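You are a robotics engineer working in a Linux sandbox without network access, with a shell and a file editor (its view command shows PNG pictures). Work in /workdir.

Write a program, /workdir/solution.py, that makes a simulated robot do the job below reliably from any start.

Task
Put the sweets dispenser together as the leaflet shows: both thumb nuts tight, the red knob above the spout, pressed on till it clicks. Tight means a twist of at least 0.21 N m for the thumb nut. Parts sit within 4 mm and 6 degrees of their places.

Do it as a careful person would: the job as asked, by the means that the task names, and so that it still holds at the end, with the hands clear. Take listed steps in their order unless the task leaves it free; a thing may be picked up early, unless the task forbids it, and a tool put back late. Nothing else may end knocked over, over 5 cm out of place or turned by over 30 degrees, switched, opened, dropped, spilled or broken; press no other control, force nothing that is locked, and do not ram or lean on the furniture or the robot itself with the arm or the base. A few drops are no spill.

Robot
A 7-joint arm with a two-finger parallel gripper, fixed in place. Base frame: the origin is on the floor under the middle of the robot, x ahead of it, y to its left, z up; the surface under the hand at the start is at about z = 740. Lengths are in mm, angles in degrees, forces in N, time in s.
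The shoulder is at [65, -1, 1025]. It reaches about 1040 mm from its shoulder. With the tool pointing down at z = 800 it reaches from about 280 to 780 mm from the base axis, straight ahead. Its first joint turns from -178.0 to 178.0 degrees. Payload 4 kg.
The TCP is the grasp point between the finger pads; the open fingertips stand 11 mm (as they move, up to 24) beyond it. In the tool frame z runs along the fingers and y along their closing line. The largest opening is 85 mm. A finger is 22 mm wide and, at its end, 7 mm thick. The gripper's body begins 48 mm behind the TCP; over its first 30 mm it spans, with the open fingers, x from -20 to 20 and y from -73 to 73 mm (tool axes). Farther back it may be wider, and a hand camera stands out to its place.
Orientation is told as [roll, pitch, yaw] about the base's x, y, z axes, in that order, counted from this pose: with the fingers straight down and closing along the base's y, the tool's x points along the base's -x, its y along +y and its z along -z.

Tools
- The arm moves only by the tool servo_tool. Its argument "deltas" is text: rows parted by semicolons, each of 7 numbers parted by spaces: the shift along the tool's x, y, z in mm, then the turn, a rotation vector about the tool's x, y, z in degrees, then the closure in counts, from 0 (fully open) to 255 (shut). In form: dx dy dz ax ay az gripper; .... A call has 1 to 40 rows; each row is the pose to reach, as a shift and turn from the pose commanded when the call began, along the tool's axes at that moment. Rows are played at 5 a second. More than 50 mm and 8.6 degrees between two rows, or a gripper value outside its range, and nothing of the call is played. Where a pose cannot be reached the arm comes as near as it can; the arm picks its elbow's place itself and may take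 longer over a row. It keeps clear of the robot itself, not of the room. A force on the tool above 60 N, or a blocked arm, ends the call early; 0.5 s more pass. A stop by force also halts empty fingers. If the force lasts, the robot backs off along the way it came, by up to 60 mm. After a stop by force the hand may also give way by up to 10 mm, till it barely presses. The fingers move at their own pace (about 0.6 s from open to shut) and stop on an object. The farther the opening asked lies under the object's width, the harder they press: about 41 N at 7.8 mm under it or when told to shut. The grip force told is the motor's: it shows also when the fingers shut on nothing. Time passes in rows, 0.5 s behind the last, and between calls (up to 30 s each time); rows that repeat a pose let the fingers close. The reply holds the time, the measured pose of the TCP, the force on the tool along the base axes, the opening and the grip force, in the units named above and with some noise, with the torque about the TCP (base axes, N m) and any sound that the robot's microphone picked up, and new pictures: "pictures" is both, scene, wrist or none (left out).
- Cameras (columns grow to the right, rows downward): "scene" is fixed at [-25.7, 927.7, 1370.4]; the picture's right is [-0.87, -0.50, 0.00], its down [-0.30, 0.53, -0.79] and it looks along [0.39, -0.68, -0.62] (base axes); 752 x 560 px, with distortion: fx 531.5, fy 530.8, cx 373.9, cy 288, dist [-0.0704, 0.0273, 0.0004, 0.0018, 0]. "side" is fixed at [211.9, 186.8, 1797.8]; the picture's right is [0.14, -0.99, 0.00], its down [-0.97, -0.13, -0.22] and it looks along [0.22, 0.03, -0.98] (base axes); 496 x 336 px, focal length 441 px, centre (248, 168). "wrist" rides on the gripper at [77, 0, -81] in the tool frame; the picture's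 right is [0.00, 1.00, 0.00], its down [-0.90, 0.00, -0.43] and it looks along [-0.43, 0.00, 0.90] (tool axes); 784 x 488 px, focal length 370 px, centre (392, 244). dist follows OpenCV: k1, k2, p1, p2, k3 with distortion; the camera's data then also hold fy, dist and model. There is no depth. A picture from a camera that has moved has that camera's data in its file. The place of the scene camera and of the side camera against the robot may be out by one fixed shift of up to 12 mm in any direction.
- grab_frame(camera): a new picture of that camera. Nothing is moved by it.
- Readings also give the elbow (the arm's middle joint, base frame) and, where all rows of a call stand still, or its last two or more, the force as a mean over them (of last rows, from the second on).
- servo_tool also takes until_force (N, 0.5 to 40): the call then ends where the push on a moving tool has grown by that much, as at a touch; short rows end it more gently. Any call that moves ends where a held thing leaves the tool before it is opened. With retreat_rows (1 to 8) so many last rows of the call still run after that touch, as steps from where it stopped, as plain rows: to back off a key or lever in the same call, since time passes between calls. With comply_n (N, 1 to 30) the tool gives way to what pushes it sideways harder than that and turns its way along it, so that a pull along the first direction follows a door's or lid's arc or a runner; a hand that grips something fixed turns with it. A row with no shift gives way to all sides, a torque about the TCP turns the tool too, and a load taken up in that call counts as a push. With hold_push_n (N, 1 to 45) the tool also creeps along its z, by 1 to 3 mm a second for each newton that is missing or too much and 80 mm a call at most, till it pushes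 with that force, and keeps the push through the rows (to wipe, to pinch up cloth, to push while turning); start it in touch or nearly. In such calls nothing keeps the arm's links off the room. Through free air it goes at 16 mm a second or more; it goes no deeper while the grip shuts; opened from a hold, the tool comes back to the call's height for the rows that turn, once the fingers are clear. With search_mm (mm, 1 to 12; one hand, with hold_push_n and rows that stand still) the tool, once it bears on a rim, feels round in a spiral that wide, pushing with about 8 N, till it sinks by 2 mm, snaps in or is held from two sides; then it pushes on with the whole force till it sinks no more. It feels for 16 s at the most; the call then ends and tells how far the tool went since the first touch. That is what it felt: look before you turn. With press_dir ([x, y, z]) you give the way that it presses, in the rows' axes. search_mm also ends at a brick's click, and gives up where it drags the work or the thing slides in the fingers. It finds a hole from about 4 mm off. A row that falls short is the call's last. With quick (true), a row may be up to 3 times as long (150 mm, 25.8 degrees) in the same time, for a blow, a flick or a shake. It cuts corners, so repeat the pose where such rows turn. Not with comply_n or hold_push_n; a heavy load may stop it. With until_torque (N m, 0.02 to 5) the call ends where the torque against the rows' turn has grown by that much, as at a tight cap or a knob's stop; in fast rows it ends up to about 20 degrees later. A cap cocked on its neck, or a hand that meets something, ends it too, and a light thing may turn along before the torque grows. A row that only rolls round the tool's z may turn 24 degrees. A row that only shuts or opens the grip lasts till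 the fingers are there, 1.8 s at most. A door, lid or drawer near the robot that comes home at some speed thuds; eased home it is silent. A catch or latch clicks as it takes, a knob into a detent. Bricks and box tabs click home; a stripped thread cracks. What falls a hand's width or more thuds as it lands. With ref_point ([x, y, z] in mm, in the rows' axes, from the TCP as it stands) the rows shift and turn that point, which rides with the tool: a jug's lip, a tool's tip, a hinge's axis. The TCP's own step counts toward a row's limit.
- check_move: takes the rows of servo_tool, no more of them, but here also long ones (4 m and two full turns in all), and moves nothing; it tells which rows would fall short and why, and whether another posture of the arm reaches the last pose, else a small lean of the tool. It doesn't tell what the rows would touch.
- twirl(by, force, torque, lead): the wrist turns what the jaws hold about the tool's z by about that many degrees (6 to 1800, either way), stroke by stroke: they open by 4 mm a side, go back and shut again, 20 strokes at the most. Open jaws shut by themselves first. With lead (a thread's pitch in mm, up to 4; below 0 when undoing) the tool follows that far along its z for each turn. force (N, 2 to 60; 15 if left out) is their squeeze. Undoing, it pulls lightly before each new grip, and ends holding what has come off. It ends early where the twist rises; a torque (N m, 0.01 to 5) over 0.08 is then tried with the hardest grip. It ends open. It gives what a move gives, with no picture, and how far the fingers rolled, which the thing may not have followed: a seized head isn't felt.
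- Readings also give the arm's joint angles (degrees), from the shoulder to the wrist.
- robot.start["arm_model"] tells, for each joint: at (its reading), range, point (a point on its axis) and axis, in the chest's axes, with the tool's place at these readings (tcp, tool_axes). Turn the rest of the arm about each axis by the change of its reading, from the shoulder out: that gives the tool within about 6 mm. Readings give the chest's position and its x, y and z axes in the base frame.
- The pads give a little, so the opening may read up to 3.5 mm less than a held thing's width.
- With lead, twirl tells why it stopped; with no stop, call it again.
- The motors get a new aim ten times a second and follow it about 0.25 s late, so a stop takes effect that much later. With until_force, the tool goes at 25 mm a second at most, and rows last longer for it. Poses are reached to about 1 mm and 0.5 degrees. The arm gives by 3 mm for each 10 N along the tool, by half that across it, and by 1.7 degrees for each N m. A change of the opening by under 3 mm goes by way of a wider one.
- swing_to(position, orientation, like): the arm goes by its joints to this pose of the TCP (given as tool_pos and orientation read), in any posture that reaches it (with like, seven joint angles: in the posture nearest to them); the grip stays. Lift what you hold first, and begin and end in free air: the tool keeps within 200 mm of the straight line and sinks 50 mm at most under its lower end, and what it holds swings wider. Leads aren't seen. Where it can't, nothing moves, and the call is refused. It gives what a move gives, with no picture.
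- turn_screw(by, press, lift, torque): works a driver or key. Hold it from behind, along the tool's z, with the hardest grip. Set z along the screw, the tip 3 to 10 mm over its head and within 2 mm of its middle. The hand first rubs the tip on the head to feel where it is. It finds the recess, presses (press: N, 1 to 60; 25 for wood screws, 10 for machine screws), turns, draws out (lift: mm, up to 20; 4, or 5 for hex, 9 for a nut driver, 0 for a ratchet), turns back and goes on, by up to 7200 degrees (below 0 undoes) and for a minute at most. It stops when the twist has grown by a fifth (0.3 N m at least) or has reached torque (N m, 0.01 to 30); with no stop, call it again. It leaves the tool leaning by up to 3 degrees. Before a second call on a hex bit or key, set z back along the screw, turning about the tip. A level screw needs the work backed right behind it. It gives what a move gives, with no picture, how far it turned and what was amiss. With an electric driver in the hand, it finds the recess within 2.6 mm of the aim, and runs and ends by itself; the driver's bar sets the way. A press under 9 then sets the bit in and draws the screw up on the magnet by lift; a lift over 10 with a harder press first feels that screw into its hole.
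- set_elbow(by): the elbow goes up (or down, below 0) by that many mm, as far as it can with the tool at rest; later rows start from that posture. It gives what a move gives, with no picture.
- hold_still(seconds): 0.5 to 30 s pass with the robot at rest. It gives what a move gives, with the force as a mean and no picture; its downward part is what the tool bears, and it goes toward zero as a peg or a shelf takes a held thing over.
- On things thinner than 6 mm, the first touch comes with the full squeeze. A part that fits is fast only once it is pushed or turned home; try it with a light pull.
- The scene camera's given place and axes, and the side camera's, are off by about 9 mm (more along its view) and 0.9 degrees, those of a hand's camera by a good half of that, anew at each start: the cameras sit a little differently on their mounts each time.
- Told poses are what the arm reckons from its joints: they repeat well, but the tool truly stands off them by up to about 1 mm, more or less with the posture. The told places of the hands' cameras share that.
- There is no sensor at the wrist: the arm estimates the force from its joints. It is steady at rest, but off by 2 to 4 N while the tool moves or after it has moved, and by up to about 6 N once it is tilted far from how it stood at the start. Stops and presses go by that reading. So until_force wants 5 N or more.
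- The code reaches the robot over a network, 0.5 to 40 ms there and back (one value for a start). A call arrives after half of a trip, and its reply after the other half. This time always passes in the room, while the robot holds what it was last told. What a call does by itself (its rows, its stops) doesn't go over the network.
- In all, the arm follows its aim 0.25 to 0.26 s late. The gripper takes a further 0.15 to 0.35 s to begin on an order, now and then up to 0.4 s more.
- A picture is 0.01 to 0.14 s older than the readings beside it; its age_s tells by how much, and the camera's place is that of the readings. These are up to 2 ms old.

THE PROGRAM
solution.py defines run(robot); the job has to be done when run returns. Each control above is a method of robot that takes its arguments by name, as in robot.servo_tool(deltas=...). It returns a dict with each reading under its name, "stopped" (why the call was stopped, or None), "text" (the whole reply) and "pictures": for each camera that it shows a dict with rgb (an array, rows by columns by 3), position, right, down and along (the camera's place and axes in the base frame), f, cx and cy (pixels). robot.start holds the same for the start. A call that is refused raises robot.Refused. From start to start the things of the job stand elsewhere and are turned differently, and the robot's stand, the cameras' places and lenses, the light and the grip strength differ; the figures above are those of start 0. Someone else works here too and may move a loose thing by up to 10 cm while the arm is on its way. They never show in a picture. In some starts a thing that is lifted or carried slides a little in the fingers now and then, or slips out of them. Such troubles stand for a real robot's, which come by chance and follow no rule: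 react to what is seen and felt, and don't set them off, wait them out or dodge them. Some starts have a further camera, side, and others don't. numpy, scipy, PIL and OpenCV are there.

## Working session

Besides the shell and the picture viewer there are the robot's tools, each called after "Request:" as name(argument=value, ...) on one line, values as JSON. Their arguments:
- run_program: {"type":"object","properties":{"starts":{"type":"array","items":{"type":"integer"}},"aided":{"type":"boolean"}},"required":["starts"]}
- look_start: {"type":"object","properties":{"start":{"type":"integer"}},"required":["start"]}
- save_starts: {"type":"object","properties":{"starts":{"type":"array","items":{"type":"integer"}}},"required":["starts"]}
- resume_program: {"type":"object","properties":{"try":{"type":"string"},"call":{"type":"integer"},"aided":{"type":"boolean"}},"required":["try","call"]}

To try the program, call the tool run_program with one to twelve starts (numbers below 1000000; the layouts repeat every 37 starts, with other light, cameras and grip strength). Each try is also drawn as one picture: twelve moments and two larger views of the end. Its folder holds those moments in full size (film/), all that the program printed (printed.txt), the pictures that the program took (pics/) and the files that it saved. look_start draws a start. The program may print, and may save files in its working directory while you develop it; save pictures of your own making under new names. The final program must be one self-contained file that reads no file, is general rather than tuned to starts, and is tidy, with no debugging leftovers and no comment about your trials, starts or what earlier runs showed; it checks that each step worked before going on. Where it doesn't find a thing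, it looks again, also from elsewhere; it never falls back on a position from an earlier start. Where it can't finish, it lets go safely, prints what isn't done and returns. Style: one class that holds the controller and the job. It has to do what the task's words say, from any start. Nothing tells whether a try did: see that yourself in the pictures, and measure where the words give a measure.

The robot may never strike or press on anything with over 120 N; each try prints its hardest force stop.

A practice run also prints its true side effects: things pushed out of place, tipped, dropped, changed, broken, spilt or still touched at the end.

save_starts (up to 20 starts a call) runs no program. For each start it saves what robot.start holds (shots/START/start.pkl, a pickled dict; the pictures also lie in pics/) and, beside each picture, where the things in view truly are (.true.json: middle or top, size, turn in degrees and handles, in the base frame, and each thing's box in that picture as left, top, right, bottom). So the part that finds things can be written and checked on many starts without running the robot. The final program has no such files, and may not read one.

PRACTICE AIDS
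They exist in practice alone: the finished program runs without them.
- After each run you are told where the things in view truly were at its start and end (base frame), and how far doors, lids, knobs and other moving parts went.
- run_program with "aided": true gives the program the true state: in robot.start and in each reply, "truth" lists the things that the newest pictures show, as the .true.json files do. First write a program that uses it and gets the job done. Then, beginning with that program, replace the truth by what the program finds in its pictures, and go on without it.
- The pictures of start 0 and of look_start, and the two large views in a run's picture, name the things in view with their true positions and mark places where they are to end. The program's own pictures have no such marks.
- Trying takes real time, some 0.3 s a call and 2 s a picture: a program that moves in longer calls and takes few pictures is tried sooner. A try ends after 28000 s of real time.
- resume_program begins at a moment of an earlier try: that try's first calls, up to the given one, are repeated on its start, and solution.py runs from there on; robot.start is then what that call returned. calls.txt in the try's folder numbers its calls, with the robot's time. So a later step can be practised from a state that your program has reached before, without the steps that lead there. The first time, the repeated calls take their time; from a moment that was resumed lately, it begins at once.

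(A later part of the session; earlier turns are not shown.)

```bash
sed -n 330,780p /workdir/solution.py
```

```text
def ticket_shape():
    return shape([box(-35, 35, -1.55, 1.55, 0, 50)], gap=1.5)


def rest_shape(*ticket):
    blocks = mirrored(box(-30, 30, 2.5, 18, 0, 16), axis=1)
    return shape([*blocks, *ticket], bulk=blocks, gap=1.5)


def easel_shape():
    """The leaflet leans back towards +y."""
    board = prism([[-96.5, 0], [-94, 0], [96.5, 262], [96.5, 265]], -210, 210, 0)
    base = box(-210, 210, -96.5, 96.5, 0, 2)
    return shape([board], plain=[base], bulk=[np.vstack([board, base])], gap=8)


def pinch(centre, axis, width, opening, depths, cost=0, leans=range(0, 360, 15), shut=0):
    """Grips from all round whose pads close along the axis, the tips so deep beyond the centre.

    The fingers come with the opening, and are then told to close to shut.
    """
    grips = []
    for side, lean, depth in product((1, -1), leans, depths):
        ahead = rot(lean * axis) @ (-Z if axis[1] else np.cross(Y, axis))
        tool = pose(centre + ahead * (depth - fingertip(width)),
                    np.c_[np.cross(side * axis, ahead), side * axis, ahead])
        grips.append(Record(tool=tool, width=width, opening=opening, shut=shut,
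                            cost=cost + 4 * (depths[0] - depth)))
    return grips


def resting_poses(model, turns):
    """The different ways in which a model can lie on the table, the steadiest first."""
    planes = np.unique(ConvexHull(model.rim).equations.round(4), axis=0)
    centre = np.average([s.mean(0) for s in model.solids], 0,
                        [ConvexHull(s).volume for s in model.solids])
    heights = -(planes @ [*centre, 1])
    found = []
    for height, plane in sorted(zip(heights, planes), key=first):
        up = -plane[:3]
        if ((planes @ [*(centre - height * up), 1]).max() < 0.05
                and all(f[2, :3] @ spin[:3, :3] @ up < 0.96 for f in found for spin in turns)):
            side = unit(np.cross(Y if abs(up[1]) < 0.9 else Z, up))
            found.append(pose((TABLE - plane[3]) * Z, np.array([side, np.cross(up, side), up])))
    return found


def laid(model, spot, axes):
    """The pose with the axes in which the model hangs just over the spot."""
    height = 2 - (model.rim @ axes[2]).min()
    return pose(spot - axes @ model.middle * [1, 1, 0] + height * Z, axes)


def tilt_of(thing, frame):
    """How far a thing is from standing upright; the wheel and the ticket can only lie."""
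    pitch = abs(slant(frame[:3, 1]) - 90)
    return {'wheel': pitch, 'ticket': 90 - pitch}.get(thing.name, slant(frame[:3, 2]))


def mismatch(thing, a, b):
    """The distance and the angle between two poses of a thing, as far as its shape tells."""
    middle = pose(thing.shape.middle)
    return min((apart(a @ spin @ middle, b @ middle) for spin in thing.turns), key=second)


def catalogue():
    """The things, the parts among them in the leaflet's order.

    turns leave a thing's shape as it is; seat is a part's place in the stand's frame, way_in the
    length of its last straight way there, and base the thing that receives it.
    """
    def thing(name, model, colour, turns=180 * Z, seat=pose(), way_in=0, base='stand', grips=()):
        grips = [g for g in grips
                 if all(room(hand_shape(g.opening), g.tool @ pose(-back * Z), model, pose()) > 1.5
                        for back in (0, 15, 40))]
        turns = [turn(i * turns) for i in range(round(360 / norm(turns)))]
        rests = resting_poses(model, turns)[:1 if name == 'ticket' else None]
        usual = rests[0] if name == 'wheel' else pose(TABLE * Z)
        return name, Record(name=name, shape=model, colour=colour, turns=turns, seat=seat,
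                            way_in=way_in, base=base, grips=grips, rests=rests, usual=usual,
                            pose=None, fell=False, done=False)

    nut_grips, aslant = pinch(9.5 * Z, Y, 27.5, 46, (4.5, 1, -2)), rot(30 * Y) @ X
    return dict([
        thing('stand', stand_shape(), 'any', 360 * Z),
        thing('leaflet', easel_shape(), 'any', 360 * Z),
        thing('rest', rest_shape(), 'any'),
        thing('rest with ticket', rest_shape(apply(LEANING, *ticket_shape().solids)), 'any',
              360 * Z),
        thing('dish', dish_shape(), 'any', seat=pose([0, -98, 10.2]), way_in=6,
              grips=pinch([0, -24.5, 15], Y, 2, 22, (7, 3, -1))
              + pinch([44, 0, 15], X, 2, 22, (7, 3, -1), 40) + pinch(12 * Z, Y, 51, 70, (6, 0), 60)
              + pinch([0, -16, 10.6], Z, 21, 42, (6, 0), 90)),
        thing('housing', housing_shape(), 'any', seat=pose(70 * Z), way_in=9,
              grips=pinch(36 * Z, X, 58, 78, (12, 4)) + pinch(36 * Z, Y, 58, 78, (12, 4), 10)),
        thing('wheel', wheel_shape(), 'blue', 60 * Y, pose(99.5 * Z), 45, 'housing',
              pinch(16 * Z, X, 3, 11, (4.5, 2, 0)) + pinch(-43 * Y, aslant, 8, 28, (7, 4), 70)
              + pinch(0 * Z, aslant, 42, 60, (8, 4), 70)),
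        thing('hopper', hopper_shape(), 'red', seat=pose(123.3 * Z), way_in=12,
              grips=pinch(100 * Z, Y, 58, 80, (15, 8))
              + pinch([53.7, 0, 104], X, 2.5, 24, (16, 8, 0), 60)
              + pinch(6 * Z, Y, 58, 80, (3,), 90) + pinch([75, 0, 2.4], Z, 4.8, 24, (0, -5), 90)),
        thing('left nut', nut_shape(), 'yellow', 30 * Z, pose([-97, 0, 128.1]), 7, grips=nut_grips),
        thing('right nut', nut_shape(), 'yellow', 30 * Z, pose([97, 0, 128.1], rot(180 * Z)), 7,
              grips=nut_grips),
        thing('knob', knob_shape(), 'red', 30 * Z, pose([0, -35, 99.5], rot(90 * X)), 19, 'wheel',
              pinch(13 * Z, Y, 33, 52, (9, 5, 1))),
        thing('baffle', baffle_shape(), 'yellow', seat=pose(168.3 * Z), way_in=71, base='hopper',
              grips=pinch(50 * Z, X, 13.4, 34, (10, 5, 0))
              + pinch(50 * Z, Y, 23.8, 40, (10, 5, 0), 30) + pinch(8 * Z, Y, 49, 68, (5, 0), 80)
              + pinch([34, 0, 3], Y, 10, 28, (3, 0), 90) + pinch([34, 0, 3], Z, 6, 24, (5,), 90)),
        thing('lid', lid_shape(), 'red', seat=pose(230.3 * Z), way_in=9, base='hopper',
              grips=pinch(21 * Z, Y, 14.6, 36, (7, 3, -1)) + pinch(10 * Z, Y, 61.5, 80, (8, 3), 80)
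              + pinch([0, -20, 6], Z, 11.7, 28, (8, 3), 90)),
        thing('ticket', ticket_shape(), 'any', seat=pose(242.3 * Z), way_in=17, base='lid',
              grips=pinch(38 * Z, Y, 3, 26, (11, 6, 0))
              + pinch(24 * Z, X, 70, 85, (-4.6,), 90, leans=(60, 120), shut=67.5)
              + pinch(24 * Z, X, 70, 85, (1.7,), 90, leans=(90,), shut=67.5)
              + pinch(25 * Z, Z, 50, 70, (1.7,), 90, leans=(90,), shut=47.5))])


# ---------------------------------------------------------------- pictures

def project(view, points):
    seen = apply(inv(view.camera), points)
    return seen[..., :2] / np.maximum(seen[..., 2:], 1) * view.focal + view.centre


def sample(image, pixels):
    """The image's values at the pixels; zero outside the image."""
    grid = pixels.reshape(len(pixels), -1, 2).astype(np.float32)
    values = cv2.remap(image, grid, None, cv2.INTER_LINEAR)
    return values.reshape(pixels.shape[:-1] + image.shape[2:])


def visible(view, model, frame, screens=(), border=6):
    """The indices of the model's edge points that the view shows; screens are (shape, pose)."""
    eye = view.camera[:3, 3]
    own_eye, points = apply(inv(frame), eye), apply(frame, model.points)
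    rays, pixels = unit(own_eye - model.points), project(view, points)
    shown = ((rays * model.left).sum(1) * (rays * model.right).sum(1) <= 0)
    shown &= np.abs((rays * model.along).sum(1)) < 0.95
    shown &= (points - eye) @ view.camera[:3, 2] > 20
    shown &= ((pixels > border) & (pixels < np.array(view.image.shape[1::-1]) - border)).all(1)
    index = np.flatnonzero(shown)
    for other, place in [(model, frame), *screens]:
        points = apply(inv(place) @ frame, model.points[index] + 0.4 * model.out[index])
        index = index[~hidden(other.opaque, points, apply(inv(place), eye))]
    return index


def match(view, points, along, reach):
    """Look for an edge within reach pixels across each edge point.

    Gives the offsets in pixels, their weights, and how each offset changes as its point moves.
    """
    pixels = project(view, points)
    tangent = unit(project(view, points + 0.1 * along) - pixels)
    normal = tangent[:, ::-1] * [1, -1]
    steps = np.arange(-reach - 1.5, reach + 1.6, 0.5)
    track = pixels[:, None] + steps[:, None] * normal[:, None]
    profile = sum(sample(view.image, track + k * tangent[:, None]) for k in (-1.5, 0, 1.5)) / 3
    slope, steps = norm(profile[:, 2:] - profile[:, :-2], axis=2), steps[2:-2]
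    before, here, after = slope[:, :-2], slope[:, 1:-1], slope[:, 2:]
    merit = ((here >= before) & (here > after)) * np.minimum(here, 30)
    merit *= np.exp(-0.5 * (steps / (0.6 * reach)) ** 2)
    best = np.arange(len(points)), merit.argmax(1)
    a, b, c = before[best], here[best], after[best]
    weight = np.clip((b - 3) / 12, 0, 1) * (merit[best] > 0)
    peak = steps[best[1]] + (a - c) / np.minimum(a - 2 * b + c, -1e-6) / 4
    seen, normal = apply(inv(view.camera), points), normal * view.focal
    change = np.c_[normal, -(normal * seen[:, :2]).sum(1) / seen[:, 2]] / seen[:, 2:]
    return np.where(weight > 0, peak, 0), weight, change @ view.camera[:3, :3].T


def robust_step(rows, offsets, weights, scale, spread, done):
    """The least-squares step that outliers do not sway; spread and done describe the prior."""
    step = np.zeros(len(spread))
    for _ in range(5):
        weighted = rows.T * weights / (scale ** 2 + (offsets - rows @ step) ** 2) / 4
        step = np.linalg.solve(weighted @ rows + np.diag(spread ** -2.0),
                               weighted @ offsets - done / spread ** 2)
    return step


def silhouette(view, model, frame, grow=4):
    """Where the model covers the picture, grown by some pixels."""
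    mask = np.zeros(view.image.shape[:2], np.uint8)
    for solid in model.solids:
        pixels = project(view, apply(frame, solid)).clip(-9000, 9000).round().astype(np.int32)
        cv2.fillConvexPoly(mask, cv2.convexHull(pixels), 1)
    return cv2.dilate(mask, np.ones((2 * grow + 1, 2 * grow + 1), np.uint8)) > 0


def colours(image):
    """How much each pixel is red, yellow, blue, the table top's green, or any other thing."""
    logs = np.log(cv2.GaussianBlur(image, (0, 0), 0.8) + 25)
    tint = logs[..., ::2] - logs[..., 1:2]      # red and blue against green
    bright = logs[..., 1] > math.log(95)
    greenest = bright & (tint[..., 0] < np.percentile(tint[bright][:, 0], 10))
    tint -= np.median(tint[greenest], axis=0)
    grey = np.float32([0.16, 0.08])             # as seen from the table's tint
    pale, off = [tint @ axis / (grey @ grey) for axis in (grey, grey[::-1] * [1, -1])]
    slope = np.hypot(*[cv2.Sobel(logs.mean(2), cv2.CV_32F, *axis) for axis in ((1, 0), (0, 1))]) / 8
    count, patches = cv2.connectedComponents(np.uint8((pale < 0.75) & (np.abs(off) < 0.45)
                                                      & (slope < 0.025)), connectivity=4)
    sure = np.bincount(patches[bright & (pale < 0.25)], minlength=count)
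    enough = np.maximum(150, 0.15 * np.bincount(patches.ravel()))
    top = np.uint8((sure > enough)[patches] & (patches > 0))
    green = np.exp(logs[..., 1] - np.median(logs[greenest][:, 1])) * (1 - pale)     # less the sheen
    doubt = (pale > 0.3) & (green < 0.62)       # a shadow, or a white wall that the table tints
    maps = {'any': np.maximum(1 - cv2.dilate(top, np.ones((3, 3), np.uint8)), 0.6 * doubt),
            'green': top * (pale < 0.35)}
    hue = np.degrees(np.arctan2(tint[..., 1] - grey[1], tint[..., 0] - grey[0]))
    for name, middle, width in (('red', -26, 36), ('yellow', -84, 22), ('blue', 135, 30)):
        maps[name] = (norm(tint - grey, axis=2) - 0.12) * 8 * (np.abs(hue - middle) < width)
    return {name: np.float32(values.clip(0, 1)) for name, values in maps.items()}


def from_above(view, image, height, cell):
    """The image laid out on a level plane; rows go along x, columns along y, from -REACH on."""
    grid = np.array([[0, cell, -REACH], [cell, 0, -REACH], [0, 0, height], [0, 0, 1]])
    lens = np.vstack([np.c_[np.diag(view.focal), view.centre], Z])
    size = int(2 * REACH / cell)
    return cv2.warpPerspective(image, lens @ inv(view.camera)[:3] @ grid, (size, size),
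                               flags=cv2.INTER_NEAREST | cv2.WARP_INVERSE_MAP)


def footprint(model, axes, cell):
    """A pattern that counts the cells under the model for it, and those round them against it."""
    margin, half = max(2, round(model.radius / 8 / cell)), math.ceil(model.radius / cell)
    mask = np.zeros((2 * (half + margin) + 1,) * 2, np.uint8)
    for solid in model.solids:
        corners = (solid - model.middle) @ axes[1::-1].T / cell + half + margin
        cv2.fillConvexPoly(mask, cv2.convexHull(np.int32(corners * 16)), 1, shift=4)
    whole = cv2.morphologyEx(mask, cv2.MORPH_CLOSE, np.ones((3, 3), np.uint8))
    cv2.fillPoly(whole, cv2.findContours(whole, cv2.RETR_EXTERNAL, cv2.CHAIN_APPROX_SIMPLE)[0], 1)
    ring = cv2.dilate(whole, np.ones((2 * margin + 1,) * 2, np.uint8)) - whole
    return np.float32(mask / mask.sum() - ring / ring.sum())


def outline_height(model, frame):
    """The height at which the posed model's outline, seen from above, is widest."""
    rim = apply(frame, model.rim)
    spans = norm(rim[:, :2] - rim[:, :2].mean(0), axis=1)
    return rim[spans > spans.max() - 1.5, 2].max()


def footprint_matches(chart, cell, model, rest):
    """Scores and poses at which the footprint of a model that rests so suits the chart."""
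    margin = np.ones((int(model.radius / cell),) * 2, np.uint8)
    left, top, width, height = cv2.boundingRect(cv2.dilate(np.uint8(chart > 0.25), margin))
    for yaw in range(0, 360, 10 if model.radius < 100 else 3) if width else []:
        frame = turn(yaw * Z) @ rest
        scores = cv2.filter2D(chart[top:top + height, left:left + width], -1,
                              footprint(model, frame[:3, :3], cell), borderType=cv2.BORDER_CONSTANT)
        for _ in range(3):
            _, score, _, spot = cv2.minMaxLoc(scores)
            cv2.circle(scores, spot, int(model.radius / cell), -1, -1)
            place = np.array([spot[1] + top, spot[0] + left]) * cell - REACH
            yield score, shifted(frame, np.r_[place - apply(frame, model.middle)[:2], 0])


def telltale(thing, frame, view):
    """How much a view speaks for the pose of a part whose outline is the same either way up."""
    points = thing.shape.points[visible(view, thing.shape, frame, [(view.hand, view.tool)])]
    facing = unit(apply(inv(frame), view.camera[:3, 3]))[2]
    if thing.name == 'dish':                    # its rim is sharp all round, its bottom is smooth
        image = np.abs(cv2.Laplacian(view.image.mean(2), cv2.CV_32F)) / 21
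        points = points[(points[:, 2] > 21) & (facing > 0.3)]
    elif thing.name == 'knob':                  # its bore is dark
        image = 1 - view.colours['red']
        points = points[(norm(points, axis=1) < 5) & (facing < -0.3)] / 4
    else:                                       # the ticket has a red band along its top
        image, points = view.colours['red'], points[points[:, 2] > 49.9] * [0.8, 1, 0.9]
    if len(points) < 8:
        return 0
    image = cv2.dilate(image, np.ones((5, 5), np.uint8))
    return min(1, np.percentile(sample(image, project(view, apply(frame, points))), 20)) - 0.5


def right_way_up(thing, frame, views):
    """The pose or its upturned twin, whichever the views bear out."""
    twins = frame, frame @ pose(2 * thing.shape.middle * Z, rot(180 * Y))
    return max(twins, key=lambda twin: sum(telltale(thing, twin, view) for view in views))


def distinct(thing, matches, count):
    """The best of the scored poses that are not nearly the same as a better one."""
    kept = []
    for score, frame in sorted(matches, key=lambda entry: -entry[0]):
        if score < 0.2 or len(kept) == count:
            break
        if not any(shift < thing.shape.radius / 2 and angle < 35
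                   for shift, angle in (mismatch(thing, frame, other) for _, other in kept)):
            kept.append((score, frame))
    return kept


class Assembler:
    """The controller of the arm and the job that it does."""

    def __init__(self, robot):
        self.robot = robot
        self.chance = np.random.default_rng(0)
        self.closure = 0
        self.clicked = False        # whether the knob was last heard to snap on, not to pop off
        self.bias = np.zeros(3)     # what the camera's told place adds to the tool's told place
        self.note(robot.start)
        model, chest = robot.start['arm_model'], np.array(robot.start['chest axes']).T
        self.limits = np.array(model['range'])
        points = np.array(model['point']) @ chest.T + robot.start['chest position']
        self.home = Record(joints=np.array(model['at']), tool=self.tool, points=points,
                           axes=unit(np.array(model['axis']) @ chest.T))
        self.shoulder = np.r_[points[0, :2], points[1, 2]]
        self.upper_arm, self.forearm = norm(points[3] - points[1]), norm(points[5] - points[3])
        self.hand_length = norm(self.tool[:3, 3] - points[5])
        self.mount = np.eye(4)      # the wrist camera's true pose in its told frame
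        self.things = catalogue()
        self.table = np.zeros((260, 260), np.uint8)     # the cells of 10 mm seen to be table top
        self.edges = np.zeros((0, 3))                   # the lines round these cells
        self.walls = np.zeros((0, 3))                   # those that the arm must stay within
        self.stand_lost = False
        self.held = None            # the thing in the fingers
        self.hold = None            # its pose in the tool frame
        self.grip = Record(width=OPEN)
        self.least = 0.0            # the opening under which the fingers are empty
        self.strength = 0.0         # the force of their hardest grip

    # ------------------------------------------------------------ kinematics

    def forward(self, joints):
        """For rows of joint angles: the tool's places and axes, the joints' axes and places."""
        count = len(joints)
        axes, shift = np.tile(np.eye(3), (count, 1, 1)), np.zeros((count, 3))
        hinges, places = np.zeros((2, count, 7, 3))
        for i, (axis, point) in enumerate(zip(self.home.axes, self.home.points)):
            hinges[:, i], places[:, i] = axes @ axis, axes @ point + shift
            axes = axes @ rot((joints[:, i, None] - self.home.joints[i]) * axis)
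            shift = places[:, i] - axes @ point
        return axes @ self.home.tool[:3, 3] + shift, axes @ self.home.tool[:3, :3], hinges, places

    def stretch(self, tool):
        """The vector from the shoulder to the wrist."""
        return tool[:3, 3] - self.hand_length * tool[:3, 2] - self.shoulder

    def posture(self, tool):
        """The cost and the joint angles of the best posture for a tool pose; inf if it has none."""
        a, b, stretch = self.upper_arm, self.forearm, self.stretch(tool)
        length = norm(stretch)
        if not 245 < length < a + b - 4:
            return math.inf, None
        swivels = np.array([0, -20, 20, -40, 40, -60, 60])
        ahead, swivel = stretch / length, np.radians(swivels)[:, None]
        up = unit(Z - ahead * ahead[2])
        rise = math.acos((a * a + length ** 2 - b * b) / (2 * a * length))
        upper = math.cos(rise) * ahead + math.sin(rise) * (np.cos(swivel) * up
                                                           + np.sin(swivel) * np.cross(ahead, up))
        fore = (stretch - a * upper) / b
        hinge = unit(np.cross(upper, fore))

        def euler(m):
            angles = np.degrees(np.c_[np.arctan2(m[:, 1, 2], m[:, 0, 2]),
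                                      np.arccos(np.clip(m[:, 2, 2], -1, 1)),
                                      np.arctan2(m[:, 2, 1], -m[:, 2, 0])])
            return angles, angles * [1, -1, 1] + [180, 0, 180]

        shoulder = euler(np.stack([np.cross(hinge, upper), hinge, upper], 2))
        wrist = euler(np.stack([np.cross(hinge, fore), hinge, fore], 1)
                      @ tool[:3, :3] @ rot(180 * Z))
        elbow = np.degrees(np.arccos((upper * fore).sum(1)))
        joints = wrap(np.vstack([np.c_[s * [1, 1, -1], elbow, w * [-1, 1, -1]]
                                 for s in shoulder for w in wrist]))
        for _ in range(5):
            place, axes, hinges, places = self.forward(joints)
            error = np.c_[(tool[:3, 3] - place) / 300,
                          np.radians(rotvec(tool[:3, :3] @ axes.transpose(0, 2, 1)))]
            rates = np.concatenate([np.cross(hinges, place[:, None] - places) / 300, hinges], 2)
            damped = rates.transpose(0, 2, 1) @ rates + 1e-4 * np.eye(6)
            change = rates @ np.linalg.solve(damped, error[..., None])
            joints = wrap(joints + np.degrees(change[..., 0]))
        play = np.minimum(joints - self.limits[:, 0], self.limits[:, 1] - joints)
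        cost = (np.tile(np.abs(swivels), 4) + (np.maximum(0, 25 - play) ** 2).sum(1) / 10
                + np.abs(joints) @ [0, 0, 0.2, 0, 0.3, 0, 0.05])
        gap = self.arm_room(places)
        cost += 0.6 * np.maximum(0, 70 - gap)
        cost[(play.min(1) < 4) | (norm(error, axis=1) > 0.01) | (gap < 5)] = math.inf
        return cost.min(), joints[cost.argmin()]

    def within_reach(self, tool, longest):
        """The pose, moved level towards or away from the shoulder as far as the arm needs."""
        stretch = self.stretch(tool)
        span = np.sqrt(np.maximum(np.square([260, longest]) - stretch[2] ** 2, 200 ** 2))
        flat = stretch * [1, 1, 0]
        return shifted(tool, unit(flat) * np.clip(norm(flat), *span) - flat)

    # ------------------------------------------------------------ plain moves

    def note(self, reply):
        self.reply = reply
        sounds = str(reply.pop('heard', ''))
        self.clicked = 'pop' not in sounds and (self.clicked or 'snap' in sounds)
        axes = Rotation.from_euler('xyz', reply['orientation'], degrees=True).as_matrix()
        self.tool = pose(reply['tool_pos'] + self.bias, axes @ DOWN)
        self.joints = np.array(reply['joint angles'], float)
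        self.opening = float(np.clip(reply['gripper_width'], 0, OPEN))
        return reply

    def rows(self, poses, closures=None):
        """The text of the rows that go through the poses; their turn may run on past 180."""
        lines, turned = [], np.zeros(3)
        for tool, closure in zip(poses, closures or [self.closure] * len(poses)):
            step = inv(self.tool) @ tool
            vector = rotvec(step[:3, :3])
            turned = min(vector, vector - 360 * unit(vector), key=lambda v: norm(v - turned))
            lines.append('%.2f %.2f %.2f %.3f %.3f %.3f %d' % (*step[:3, 3], *turned, closure))
        return '; '.join(lines)

    def check(self, reply):
        """Note a move's reply, and see that nothing has slipped out; True if it ran to its end."""
        self.note(reply)
        if self.held and ('left the tool' in reply['text'] or self.opening < self.least):
            thing, self.held = self.held, None
            thing.pose, thing.fell = self.tool @ self.hold, True
            raise RuntimeError('the %s slipped out of the fingers' % thing.name)
        return not reply['stopped'] and 'out of reach' not in reply['text']

    def play(self, poses, closures=None, **options):
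        return self.check(self.robot.servo_tool(deltas=self.rows(poses, closures), **options))

    def follow(self, path):
        """Go through the poses in free air; True if the last one was reached."""
        poses = [p for a, b in zip([self.tool, *path], path) for p in between(a, b)]
        for done in range(0, len(poses), 18):
            part = poses[done:done + 18]
            if not self.play(between(self.tool, part[0]) + part[1:] + part[-1:]):
                return False
        return True

    def move(self, tool, exact=False):
        """Go straight to the pose; with exact, take out what error is left."""
        done = self.follow([tool])
        for _ in range(3 * (done and exact)):
            shift, angle = apart(self.tool, tool)
            if shift < 0.2 and angle < 0.12:
                break
            self.play([tool] * 2)
        return done

    def feel(self, tool, force=7, step=2.0):
```

```bash
sed -n 780,1250p /workdir/solution.py
```

```text
    def feel(self, tool, force=7, step=2.0):
        """Go slowly towards the pose till something is touched; True if nothing was."""
        while True:
            poses = between(self.tool, tool, step, 2)
            if not self.play(poses[:40], until_force=force):
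                return False
            if len(poses) <= 40:
                return True

    def fingers(self, opening):
        self.closure = round(255 * (1 - min(opening, OPEN) / OPEN))
        self.play([self.tool] * 3)

    # ------------------------------------------------------------ moves that keep clear

    def hand(self, opening=None):
        return hand_shape(round(self.opening if opening is None else opening))

    def placed(self, *but):
        """The things whose poses are known, without the held one and those named."""
        names = [thing.name for thing in (self.held, *but) if thing]
        return [t for t in self.things.values() if t.pose is not None and t.name not in names]

    def wall_room(self, points):
        return -(points[:, :2] @ self.walls[:, :2].T + self.walls[:, 2]).max(1, initial=-math.inf)

    def off_table(self, spot):
        return (self.edges @ [*spot[:2], 1]).max()

    def arm_room(self, places):
        """For rows of the joints' places: the room that the upper arm and the forearm have."""
        points = np.vstack([np.linspace(places[:, i], places[:, i + 2], 7) for i in (1, 3)])
        points = points.reshape(-1, 3)
        gaps = [norm(points[:, :2] - MAST, axis=1) - 30, self.wall_room(points) - 35,
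                points[:, 2] - TABLE - 40]
        gaps += [outside(t.shape.whole, apply(inv(t.pose), points)) for t in self.placed()
                 if t.name in ('leaflet', 'stand', 'hopper')]
        return np.min(gaps, 0).reshape(-1, len(places)).min(0) - 50

    def room_for(self, model, frame, things):
        """The room between a posed model and the table, what lies round it, and the things."""
        rim = apply(frame, model.rim)
        poles = [norm(rim[:, :2] - pole, axis=1).min() - 50 for pole in (MAST, self.shoulder[:2])]
        return min(rim[:, 2].min() - TABLE, self.wall_room(rim).min(), *poles,
                   *(room(model, frame, t.shape, t.pose) for t in things))

    def room_at(self, tool):
        """The room that the hand and what it holds have at a tool pose."""
        movers = [(self.hand(), tool)]
        if self.held:
            movers.append((self.held.shape, tool @ self.hold))
        return min(self.room_for(model, frame, self.placed()) for model, frame in movers)

    def attainable(self, tool):
        """Whether the arm can hold a pose at ease, with plenty of room round the hand."""
        return self.posture(tool)[0] < 90 and self.room_at(tool) > 35

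    def route(self, goal, joints, height):
        """A way up to the height, round the base, and down to the goal."""
        ends = []
        for tool, wrist in ((self.tool, self.joints[6]), (goal, joints[6])):
            flat = (tool[:3, 3] - self.shoulder)[:2]
            (lean, yaw), side = lean_and_yaw(tool), bearing(flat)
            ends.append(np.r_[side, norm(flat), max(height, tool[2, 3]),
                              wrist + wrap(yaw - side - 180 - wrist), rot(-side * Z) @ lean])
        a, b = ends
        span = np.abs(b - a) * [max(a[1], b[1]) / 57, 1, 1, 5, 5, 5, 5]
        level_way = np.linspace(a, b, 2 + int(norm(span) / 35))
        rise, fall = [np.linspace(end, np.r_[end[:2], tool[2, 3], end[3:]],
                                  1 + math.ceil((end[2] - tool[2, 3]) / 35))[1:]
                      for end, tool in ((a, self.tool), (b, goal))]
        longest = max(715, norm(self.stretch(self.tool)), norm(self.stretch(goal)))
        path = []
        for side, radius, z, spin, *lean in [*rise[::-1], *level_way, *fall][1:-1]:
            axes = rot(side * Z) @ rot(lean) @ rot((spin + 180) * Z) @ DOWN
            place = self.shoulder * [1, 1, 0] + rot(side * Z) @ [radius, 0, z]
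            path.append(self.within_reach(pose(place, axes), longest))
        return path + [goal]

    def clear(self, path, ends, margin=30):
        """Whether the poses keep the margin; less will do near tight ends, each (pose, room)."""
        return all(self.room_at(tool) >= min(margin, *(gap - 3 + 0.15 * apart(tool, end)[0]
                                                       for end, gap in ends)) for tool in path)

    def cruising_height(self, goal):
        """A height that clears the loose things, wherever someone may have put them."""
        if norm((goal - self.tool)[:2, 3]) < 50:
            return TABLE
        tops = [apply(t.pose, t.shape.rim)[:, 2].max()
                for t in self.placed() if t.grips and not t.done]
        hang = apply(self.hold, self.held.shape.rim)[:, 2].max() if self.held else 0
        return max(tops, default=TABLE) + 15 + max(hang, 25)

    def playable(self, path):
        """Whether the arm, choosing its elbow's place itself, gets along the path."""
        thinned = path[::-math.ceil(len(path) / 40)][::-1]
        return 'would fall short' not in self.robot.check_move(deltas=self.rows(thinned))

    def travel(self, goal, onward=()):
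        """Go to the goal without touching anything, in a posture that also reaches onward.

        Rows, in which the arm picks its posture, serve as long as that need not change much.
        """
        cost, joints = self.posture(goal)
        if cost == math.inf:
            raise RuntimeError('a pose is out of reach')
        alike, refused = norm((joints - self.joints)[[2, 4, 5]]) < 90, []
        for by_rows in (True, False, False, True) if alike else (False, False, True, False):
            height, earlier = self.cruising_height(goal), self.reply
            if by_rows:
                ends = [(tool, self.room_at(tool)) for tool in (self.tool, goal)]
                routes = (self.route(goal, joints, z) for z in np.arange(height, 1300, 25))
                path = next((path for path in routes if self.clear(path, ends)), None)
                arrived = path and self.playable(path + list(onward)) and self.follow(path)
            else:
                way = self.joint_route(joints, height, refused)
                arrived = way and all(self.swing(step, refused) for step in way) and self.move(goal)
            if arrived:
                return
            if self.reply is not earlier and self.reply['stopped']:
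                raise RuntimeError('the move was stopped: %s' % self.reply['stopped'])
        raise RuntimeError('there is no free way for the arm')

    def rise(self, height):
        self.move(self.within_reach(shifted(self.tool, max(0, height - self.tool[2, 3]) * Z), 720))

    def postures(self, joints):
        """For rows of joint angles: the tool's poses, and the room that the arm has."""
        places, axes, _, points = self.forward(np.array(joints))
        links = np.vstack([np.linspace(points[:, 5], end, 7) for end in (points[:, 3], places)])
        gaps = np.minimum(self.arm_room(points), norm(links - HEAD, axis=2).min(0) - 80)
        return [pose(*frame) for frame in zip(places, axes)], gaps

    def joint_route(self, last, height, refused):
        """Joint angles along a free way to the last ones, clear of things under the height.

        The way also goes round the joint angles that the robot has refused.
        """
        if any(norm(last - other) < 1 for other in refused):
            return []
        tools, gaps = self.postures([self.joints, last])
        ends = [(tool, self.room_at(tool)) for tool in tools]

        def advance(a, b):
            """The farthest angles on the straight line from a to b that can be reached freely."""
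            line = np.linspace(a, b, 2 + int(norm(b - a) / 3))[1:]
            for joints, tool, gap in zip(line, *self.postures(line)):
                low = tool[2, 3] < height and all(norm((tool - end)[:2, 3]) > 80 for end in tools)
                away = norm((joints - [self.joints, last])[:, :4], axis=1)
                if (low or gap < min(60, *gaps - 3 + 0.6 * away) or not self.clear([tool], ends, 25)
                        or any(norm(joints - other) < 20 for other in refused)):
                    break
                a = joints
            return a

        way = connect(self.joints, last, self.limits + [8, -8], advance, self.chance)
        for pull, i in product((1, 0.5, 0.25) * 2, range(1, len(way) - 1)):     # pull it taut
            corner = way[i] + pull * ((way[i - 1] + way[i + 1]) / 2 - way[i])
            if all(np.allclose(advance(corner, other), other) for other in way[i - 1:i + 2:2]):
                way[i] = corner
        return [joints for a, b in zip(way, way[1:])
                for joints in np.linspace(a, b, 2 + int(norm(b - a) / 50))[1:]]

    def swing(self, joints, refused):
        """Go to the joint angles; if the robot will not, add them to the refused ones."""
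        tool = self.postures([joints])[0][0]
        angles = Rotation.from_matrix(tool[:3, :3] @ DOWN).as_euler('xyz', degrees=True)
        try:
            reply = self.robot.swing_to(position=tool[:3, 3].tolist(), orientation=angles.tolist(),
                                        like=joints.tolist())
        except self.robot.Refused:
            refused.append(joints)
            return False
        return self.check(reply)

    # ------------------------------------------------------------ seeing

    def look(self):
        """A new picture of the wrist camera."""
        picture = self.robot.grab_frame(camera='wrist')['pictures']['wrist']
        axes = Rotation.from_matrix(np.c_[picture['right'], picture['down'], picture['along']])
        told = pose(picture['position'], axes.as_matrix())
        self.bias += (told @ inv(CAMERA) - self.tool)[:3, 3]
        self.note(self.reply)
        image = picture['rgb'].astype(np.float32)
        image = cv2.GaussianBlur(image * (130 / np.median(image.mean(2))), (0, 0), 0.7)
        return Record(told=told, camera=told @ self.mount, tool=self.tool, hand=self.hand(),
                      image=image, focal=np.array([picture['f'], picture.get('fy', picture['f'])]),
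                      centre=np.array([picture['cx'], picture['cy']]) - 0.5)

    def screens(self, view, thing):
        """What may hide a thing in a view."""
        near = [(t.shape, t.pose) for t in self.placed(thing) if t.name != 'leaflet']
        if self.held and self.held is not thing:
            near.append((self.held.shape, view.tool @ self.hold))
        return [(view.hand, view.tool)] + near

    def fit(self, thing, frame, views, spread, reaches=(6, 4, 3, 2, 2), pivot=None, axes=np.eye(3)):
        """Fit the thing's edges to the views, from a pose that is off by about spread.

        spread holds shifts and turns about the pivot, along the axes; six more values let the
        camera's mount be fitted too.  Gives the pose and the share of edges found.
        """
        model, spread = thing.shape, np.maximum(spread, 1e-3)
        done, pivot = np.zeros(len(spread)), frame[:3, 3] if pivot is None else pivot
        for reach in reaches:
            rows, offsets, weights, trust = [], [], [], []
            for view in views:
                view.camera = view.told @ self.mount
                index = visible(view, model, frame, self.screens(view, thing))
                if len(index) < 8:
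                    continue
                points = apply(frame, model.points[index])
                along = model.along[index] @ frame[:3, :3].T
                offset, weight, rate = match(view, points, along, reach)
                rows.append(np.hstack([np.c_[rate @ a, np.radians(np.cross(points - p, rate)) @ a]
                                       for p, a in ((pivot, axes),
                                                    (view.camera[:3, 3], -view.told[:3, :3]))]))
                offsets.append(offset)
                weights.append(weight)
                trust += [min(1, 40 / len(index))] * len(index)     # a view's errors go together
            if not rows:
                return frame, 0.0
            rows, offsets, weights = np.vstack(rows), np.hstack(offsets), np.hstack(weights)
            step = robust_step(rows[:, :len(spread)], offsets, weights * trust, reach / 4,
                               spread, done)
            done += step
            frame = pose(pivot + axes @ step[:3], rot(axes @ step[3:6])) @ pose(-pivot) @ frame
            pivot = pivot + axes @ step[:3]
            if len(step) > 6:
                self.mount = shifted(self.mount, step[6:9], step[9:])
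        close = np.abs(offsets) < np.maximum(1.2, 0.5 * norm(rows[:, :3], axis=1))
        return frame, np.sum(close & (weights > 0.2)) / (len(offsets) + 6)

    def viewpoint(self, target, distance, yaw, tilt):
        """The tool pose from which the camera sees the target, at tilt 25 from straight above."""
        axes = rot(yaw * Z) @ rot(tilt * Y) @ DOWN
        return pose(target - axes @ apply(CAMERA, distance * Z), axes)

    def look_at(self, target, distance, spin, tilt):
        """A view of the target from about there, the camera spun so far from the far side."""
        for spun, more, farther in product((0, -20, 20), (0, 10, -10, 20, -20), (0, 50, 120)):
            tool = self.viewpoint(target, distance + farther, bearing(target) + 180 + spin + spun,
                                  tilt + more)
            if self.attainable(tool):
                self.travel(tool)
                return [self.overview()]
        return []

    def calibrate(self):
        """Fit the stand and the camera's mount together, from views all round the stand."""
        stand, views, share = self.things['stand'], [], 0
        for spin, tilt in zip((-130, -90, -45, 0, 45, 90, 130), (0, 20, -5, 10, 25, -10, 10)):
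            views += self.look_at(apply(stand.pose, [0, -35, 50]), 290, spin, tilt)
        views.sort(key=lambda view: abs(wrap(lean_and_yaw(view.tool)[1] - 180
                                             - bearing(stand.pose[:3, 3]))))
        spread = [8, 8, 1.5, 0.1, 0.1, 3, 6, 6, 10, 0.7, 0.7, 0.7]
        for count in range(1, len(views) + 1):
            stand.pose, share = self.fit(stand, stand.pose, views[:count],
                                         spread[:6 * min(count, 2)], (16, *WIDE))
        if share < 0.65 or len(views) < 4:
            raise RuntimeError('the stand is not where it was')
        return views

    # ------------------------------------------------------------ finding

    def overview(self):
        """Look, sort the picture's colours, and add the table top in it to the known one."""
        view = self.look()
        view.colours = colours(view.image)
        seen = np.uint8(from_above(view, view.colours['green'], TABLE, 10))
        self.table |= cv2.morphologyEx(seen, cv2.MORPH_OPEN, np.ones((3, 3), np.uint8))
        if np.count_nonzero(self.table) < 100:
            raise RuntimeError('the table is not in view')
        outline = cv2.approxPolyDP(cv2.convexHull(cv2.findNonZero(self.table)), 2, True)
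        hull = ConvexHull(outline[:, 0, ::-1] * 10.0 - REACH)
        lengths = norm(np.diff(hull.points[hull.simplices], axis=1)[:, 0], axis=1)
        self.edges = hull.equations
        self.walls = self.edges[(self.edges[:, 2] < -180) & (lengths > 70)]
        return view

    def survey(self, radius=600, tilt=25, spacing=28):
        """Pictures from high above, all along the table, without leaving it."""
        self.rise(1120)
        views = []
        spots = {side: rot(side * Z) @ [radius, 0, TABLE] for side in range(-120, 125, 4)}
        while True:
            tools = {side: self.viewpoint(spot, 540, side + 180, tilt)
                     for side, spot in spots.items()
                     if self.wall_room(spot[None])[0] > 170 and self.off_table(spot) < 30}
            sides = sorted(tools, key=lambda side: abs(side - bearing(self.tool[:3, 3])))
            side = next((s for s in sides if self.attainable(tools[s])), None)
            if side is None:
                return views
            self.travel(tools[side])
            views.append(self.overview())
            spots = {s: spot for s, spot in spots.items() if abs(s - side) >= spacing}

    def chart(self, thing, views, height, cell):
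        """A map of the places that the views show as covered, some in the thing's colour."""
        alike = [t for t in self.placed(thing)
                 if thing.colour in ('any', t.colour) or t.name in ('leaflet', 'ticket')]
        corners, sums = cv2.convexHull(cv2.findNonZero(self.table))[:, 0, ::-1] * 10.0 - REACH, 0
        for view in views:
            view.camera = view.told @ self.mount
            shown = ~np.any([silhouette(view, view.hand, view.tool, 10)]
                            + [silhouette(view, t.shape, t.pose, 2) for t in alike], 0)
            layers = np.dstack([view.colours['any'], view.colours[thing.colour], shown])
            layers = from_above(view, layers * shown[..., None], height, cell)
            eye = view.camera[:3, 3]            # only what is seen against the table counts
            table = eye[:2] + (corners - eye[:2]) * (eye[2] - height) / (eye[2] - TABLE)
            table = np.int32((table[:, ::-1] + REACH) / cell)
            sums += layers * cv2.fillConvexPoly(np.zeros(layers.shape, np.uint8), table, (1, 1, 1))
        covered, coloured = np.moveaxis(sums[..., :2] / np.maximum(sums[..., 2:], 1), 2, 0)
        return np.float32(covered ** 2 * np.minimum(1, 2 * coloured) + 0.2 * (sums[..., 2] == 0))

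    def best_views(self, thing, frame, views):
        """The four views that show most of the posed thing."""
        return sorted(views, key=lambda view: -len(visible(view, thing.shape, frame,
                                                           self.screens(view, thing)))
                      / apart(view.camera, frame)[0])[:4]

    def gap(self, thing, frame):
        """The room between the posed thing and the others."""
        return min(room(thing.shape, frame, t.shape, t.pose) for t in self.placed(thing))

    def fit_fallen(self, thing, frame, views, spread, reaches):
        """Fit a thing that may lie at any slant; it counts less if it floats or is sunk in."""
        pivot = apply(frame, thing.shape.middle)
        frame, share = self.fit(thing, frame, views, spread, reaches, pivot)
        gap = min(apply(frame, thing.shape.rim)[:, 2].min() - TABLE, self.gap(thing, frame))
        return frame, share - 0.3 * (abs(gap) > 3.5)

    def match_askew(self, thing, frame, views):
        """The best match near the pose for a thing that leans on another: its merit and pose."""
        best, middle = (0, frame), pose(thing.shape.middle)
        views, cube = self.best_views(thing, frame, views), Rotation.create_group('O').as_matrix()
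        for spins in (Rotation.random(100, self.chance).as_matrix(), cube,
                      rot(self.chance.normal(0, 15, (24, 3))), cube):
            for start in [best[1] @ middle @ pose(axes=spin) @ inv(middle) for spin in spins]:
                frame, share = self.fit_fallen(thing, start, views, [8, 8, 8, 15, 15, 15],
                                               (20, 14, 10, 6, 4, 2, 2))
                best = max(best, (share + 0.2, frame), key=first)
        return best

    def match_on_table(self, thing, views, rests):
        """The best match for a thing that lies in one of the ways: its merit and its pose."""
        model, best = thing.shape, (0, None)
        cell = max(2.5, model.radius / 25)
        for rest in rests:
            chart = self.chart(thing, views, outline_height(model, rest), cell)
            for score, frame in distinct(thing, footprint_matches(chart, cell, model, rest), 8):
                if thing.name == 'leaflet' and frame[:2, 1] @ frame[:2, 3] < 0:
                    continue                    # it faces the robot
                near = self.best_views(thing, frame, views)
                frame, share = self.fit(thing, frame, near, [10, 10, 0, 0, 0, 8], WIDE)
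                if thing.fell:
                    frame, share = self.fit_fallen(thing, frame, near, [3, 3, 4, 5, 5, 5], WIDE[1:])
                best = max(best, (share + score / 2, frame), key=first)
        return best

    def find(self, thing, views):
        """Search the views for a thing; gives the merit of the match, or 0 if there is none."""
        if thing.name == 'ticket' and self.find_in_rest(thing, self.things['rest'], views):
            return 1
        if thing.fell:                          # it may lie any way up, also on the stand's plate
            rests = [shifted(rest, lift * Z) for rest in thing.rests for lift in (0, 11)]
        else:
            rests = [] if thing.name == 'ticket' else [thing.usual]
        merit, frame = self.match_on_table(thing, views, rests)
        if thing.fell and 0 < merit < 1.05 and self.gap(thing, frame) < 15:
            merit, frame = max((merit, frame), self.match_askew(thing, frame, views), key=first)
        if merit < (0.6 if thing.name == 'stand' else 0.75):
            return 0
        in_doubt = thing.fell and thing.name in ('dish', 'knob', 'ticket')
        thing.pose = right_way_up(thing, frame, views) if in_doubt else frame
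        return merit

    def find_in_rest(self, ticket, rest, views):
        """The ticket leans in its rest; till it has been out, the two are looked for as one."""
        known, merit = (ticket.pose, rest.pose), 1
        if not ticket.fell:
            ticket.pose = rest.pose = None
            both = self.things['rest with ticket']
            merit, rest.pose = self.match_on_table(both, views, [rest.usual])
        if merit > 0.75:
            frames = [rest.pose @ turn(yaw * Z) @ LEANING for yaw in (0, 180)]
            near = self.best_views(ticket, frames[0], views)
            spread = np.multiply([2, 0.7, 0.3, 2, 0, 1], 1 + 2 * ticket.fell)
            fits = [self.fit(ticket, f, near, spread, WIDE, axes=rest.pose[:3, :3]) for f in frames]
            ticket.pose, share = max(fits, key=second)
            if share > 0.4 + 0.2 * ticket.fell:
                return True
        ticket.pose, rest.pose = known
        return False

    def search(self, things, views):
        """Find the things in the views or, failing that, in new ones from other places."""
        for count, (radius, tilt) in enumerate(SURVEYS):
            if count:
                views = views[-8:] + self.survey(radius, tilt)
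            things = [thing for thing in things if not self.find(thing, views)]
            if not things:
                return
        raise LookupError('the %s is nowhere to be seen' % things[0].name)

    def take_stock(self):
        """Find the leaflet and the stand, calibrate the camera, and find the loose things."""
        views = [self.overview(), *self.survey()]
        self.search([self.things['leaflet'], self.things['stand']], views)
        views += self.calibrate()
        self.find(self.things['leaflet'], views)
        self.search(self.loose(), views)
        left, right = self.things['left nut'], self.things['right nut']
        if (left.pose - right.pose)[:3, 3] @ self.things['stand'].pose[:3, 0] > 0:
            left.pose, right.pose = right.pose, left.pose       # each stud gets the nearer nut

    def loose(self):
        """The parts that are not yet in place, those first that are easiest to tell."""
        return sorted((t for t in self.things.values() if t.grips and not t.done),
                      key=lambda t: (t.colour == 'any', t.name == 'housing', -t.shape.radius))

    def close_views(self, target, count):
        places = ((320, 0, 25), (260, 45, 0), (260, -60, 0))
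        return [view for place in places[:count] for view in self.look_at(target, *place)]

    def views_round(self, target):
        """Slanting views from close by, which show what way round a fallen part lies."""
        return [view for spin in (-135, -45, 45, 135)
                for view in self.look_at(target, 190, spin, -15)]

    def find_at_seat(self, thing):
        """Look whether a part is at or near its seat, straight or askew."""
        seat = self.seat(thing)
        views = self.close_views(apply(seat, thing.shape.middle), 3)
        if views:
            self.follow_stand(views, thing)
        starts = [thing.pose, seat, shifted(seat, 5 * seat[:3, 2]), seat @ thing.turns[1]]
        frame, share = max((self.fit(thing, f, views, [4, 4, 4, 6, 6, 6], WIDE) for f in starts),
                           key=second)
        if share > 0.55:
            thing.pose = frame
        return share > 0.55

    def examine(self, thing):
        """Look from close by where a part should be; gives the merit of the match and the pose."""
        target = np.r_[apply(thing.pose, thing.shape.middle)[:2], TABLE + 15]
        views = self.close_views(target, 2 + thing.fell)
        merit = self.find(thing, views)
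        if merit and thing.fell:
            views += self.views_round(apply(thing.pose, thing.shape.middle))
            merit = max(merit, self.find(thing, views))
        return merit, thing.pose

    def locate(self, thing):
        """Find a part afresh; if it has gone or is in doubt, search the whole table for it."""
        near_seat = norm((thing.pose - self.seat(thing))[:2, 3]) < 50
        if thing.fell and near_seat and self.find_at_seat(thing):
            return
        best = self.examine(thing)
        for radius, tilt in SURVEYS if best[0] < 0.75 + 0.2 * thing.fell else ():
            views = self.survey(radius, tilt)
            if thing.name in [other.name for other in self.loose() if self.find(other, views)]:
                best = max(best, self.examine(thing), key=first)
            if best[0]:
                break
            thing.fell = True                   # it may have toppled
        if not best[0]:
            raise LookupError('the %s is nowhere to be seen' % thing.name)
        thing.pose = best[1]
```

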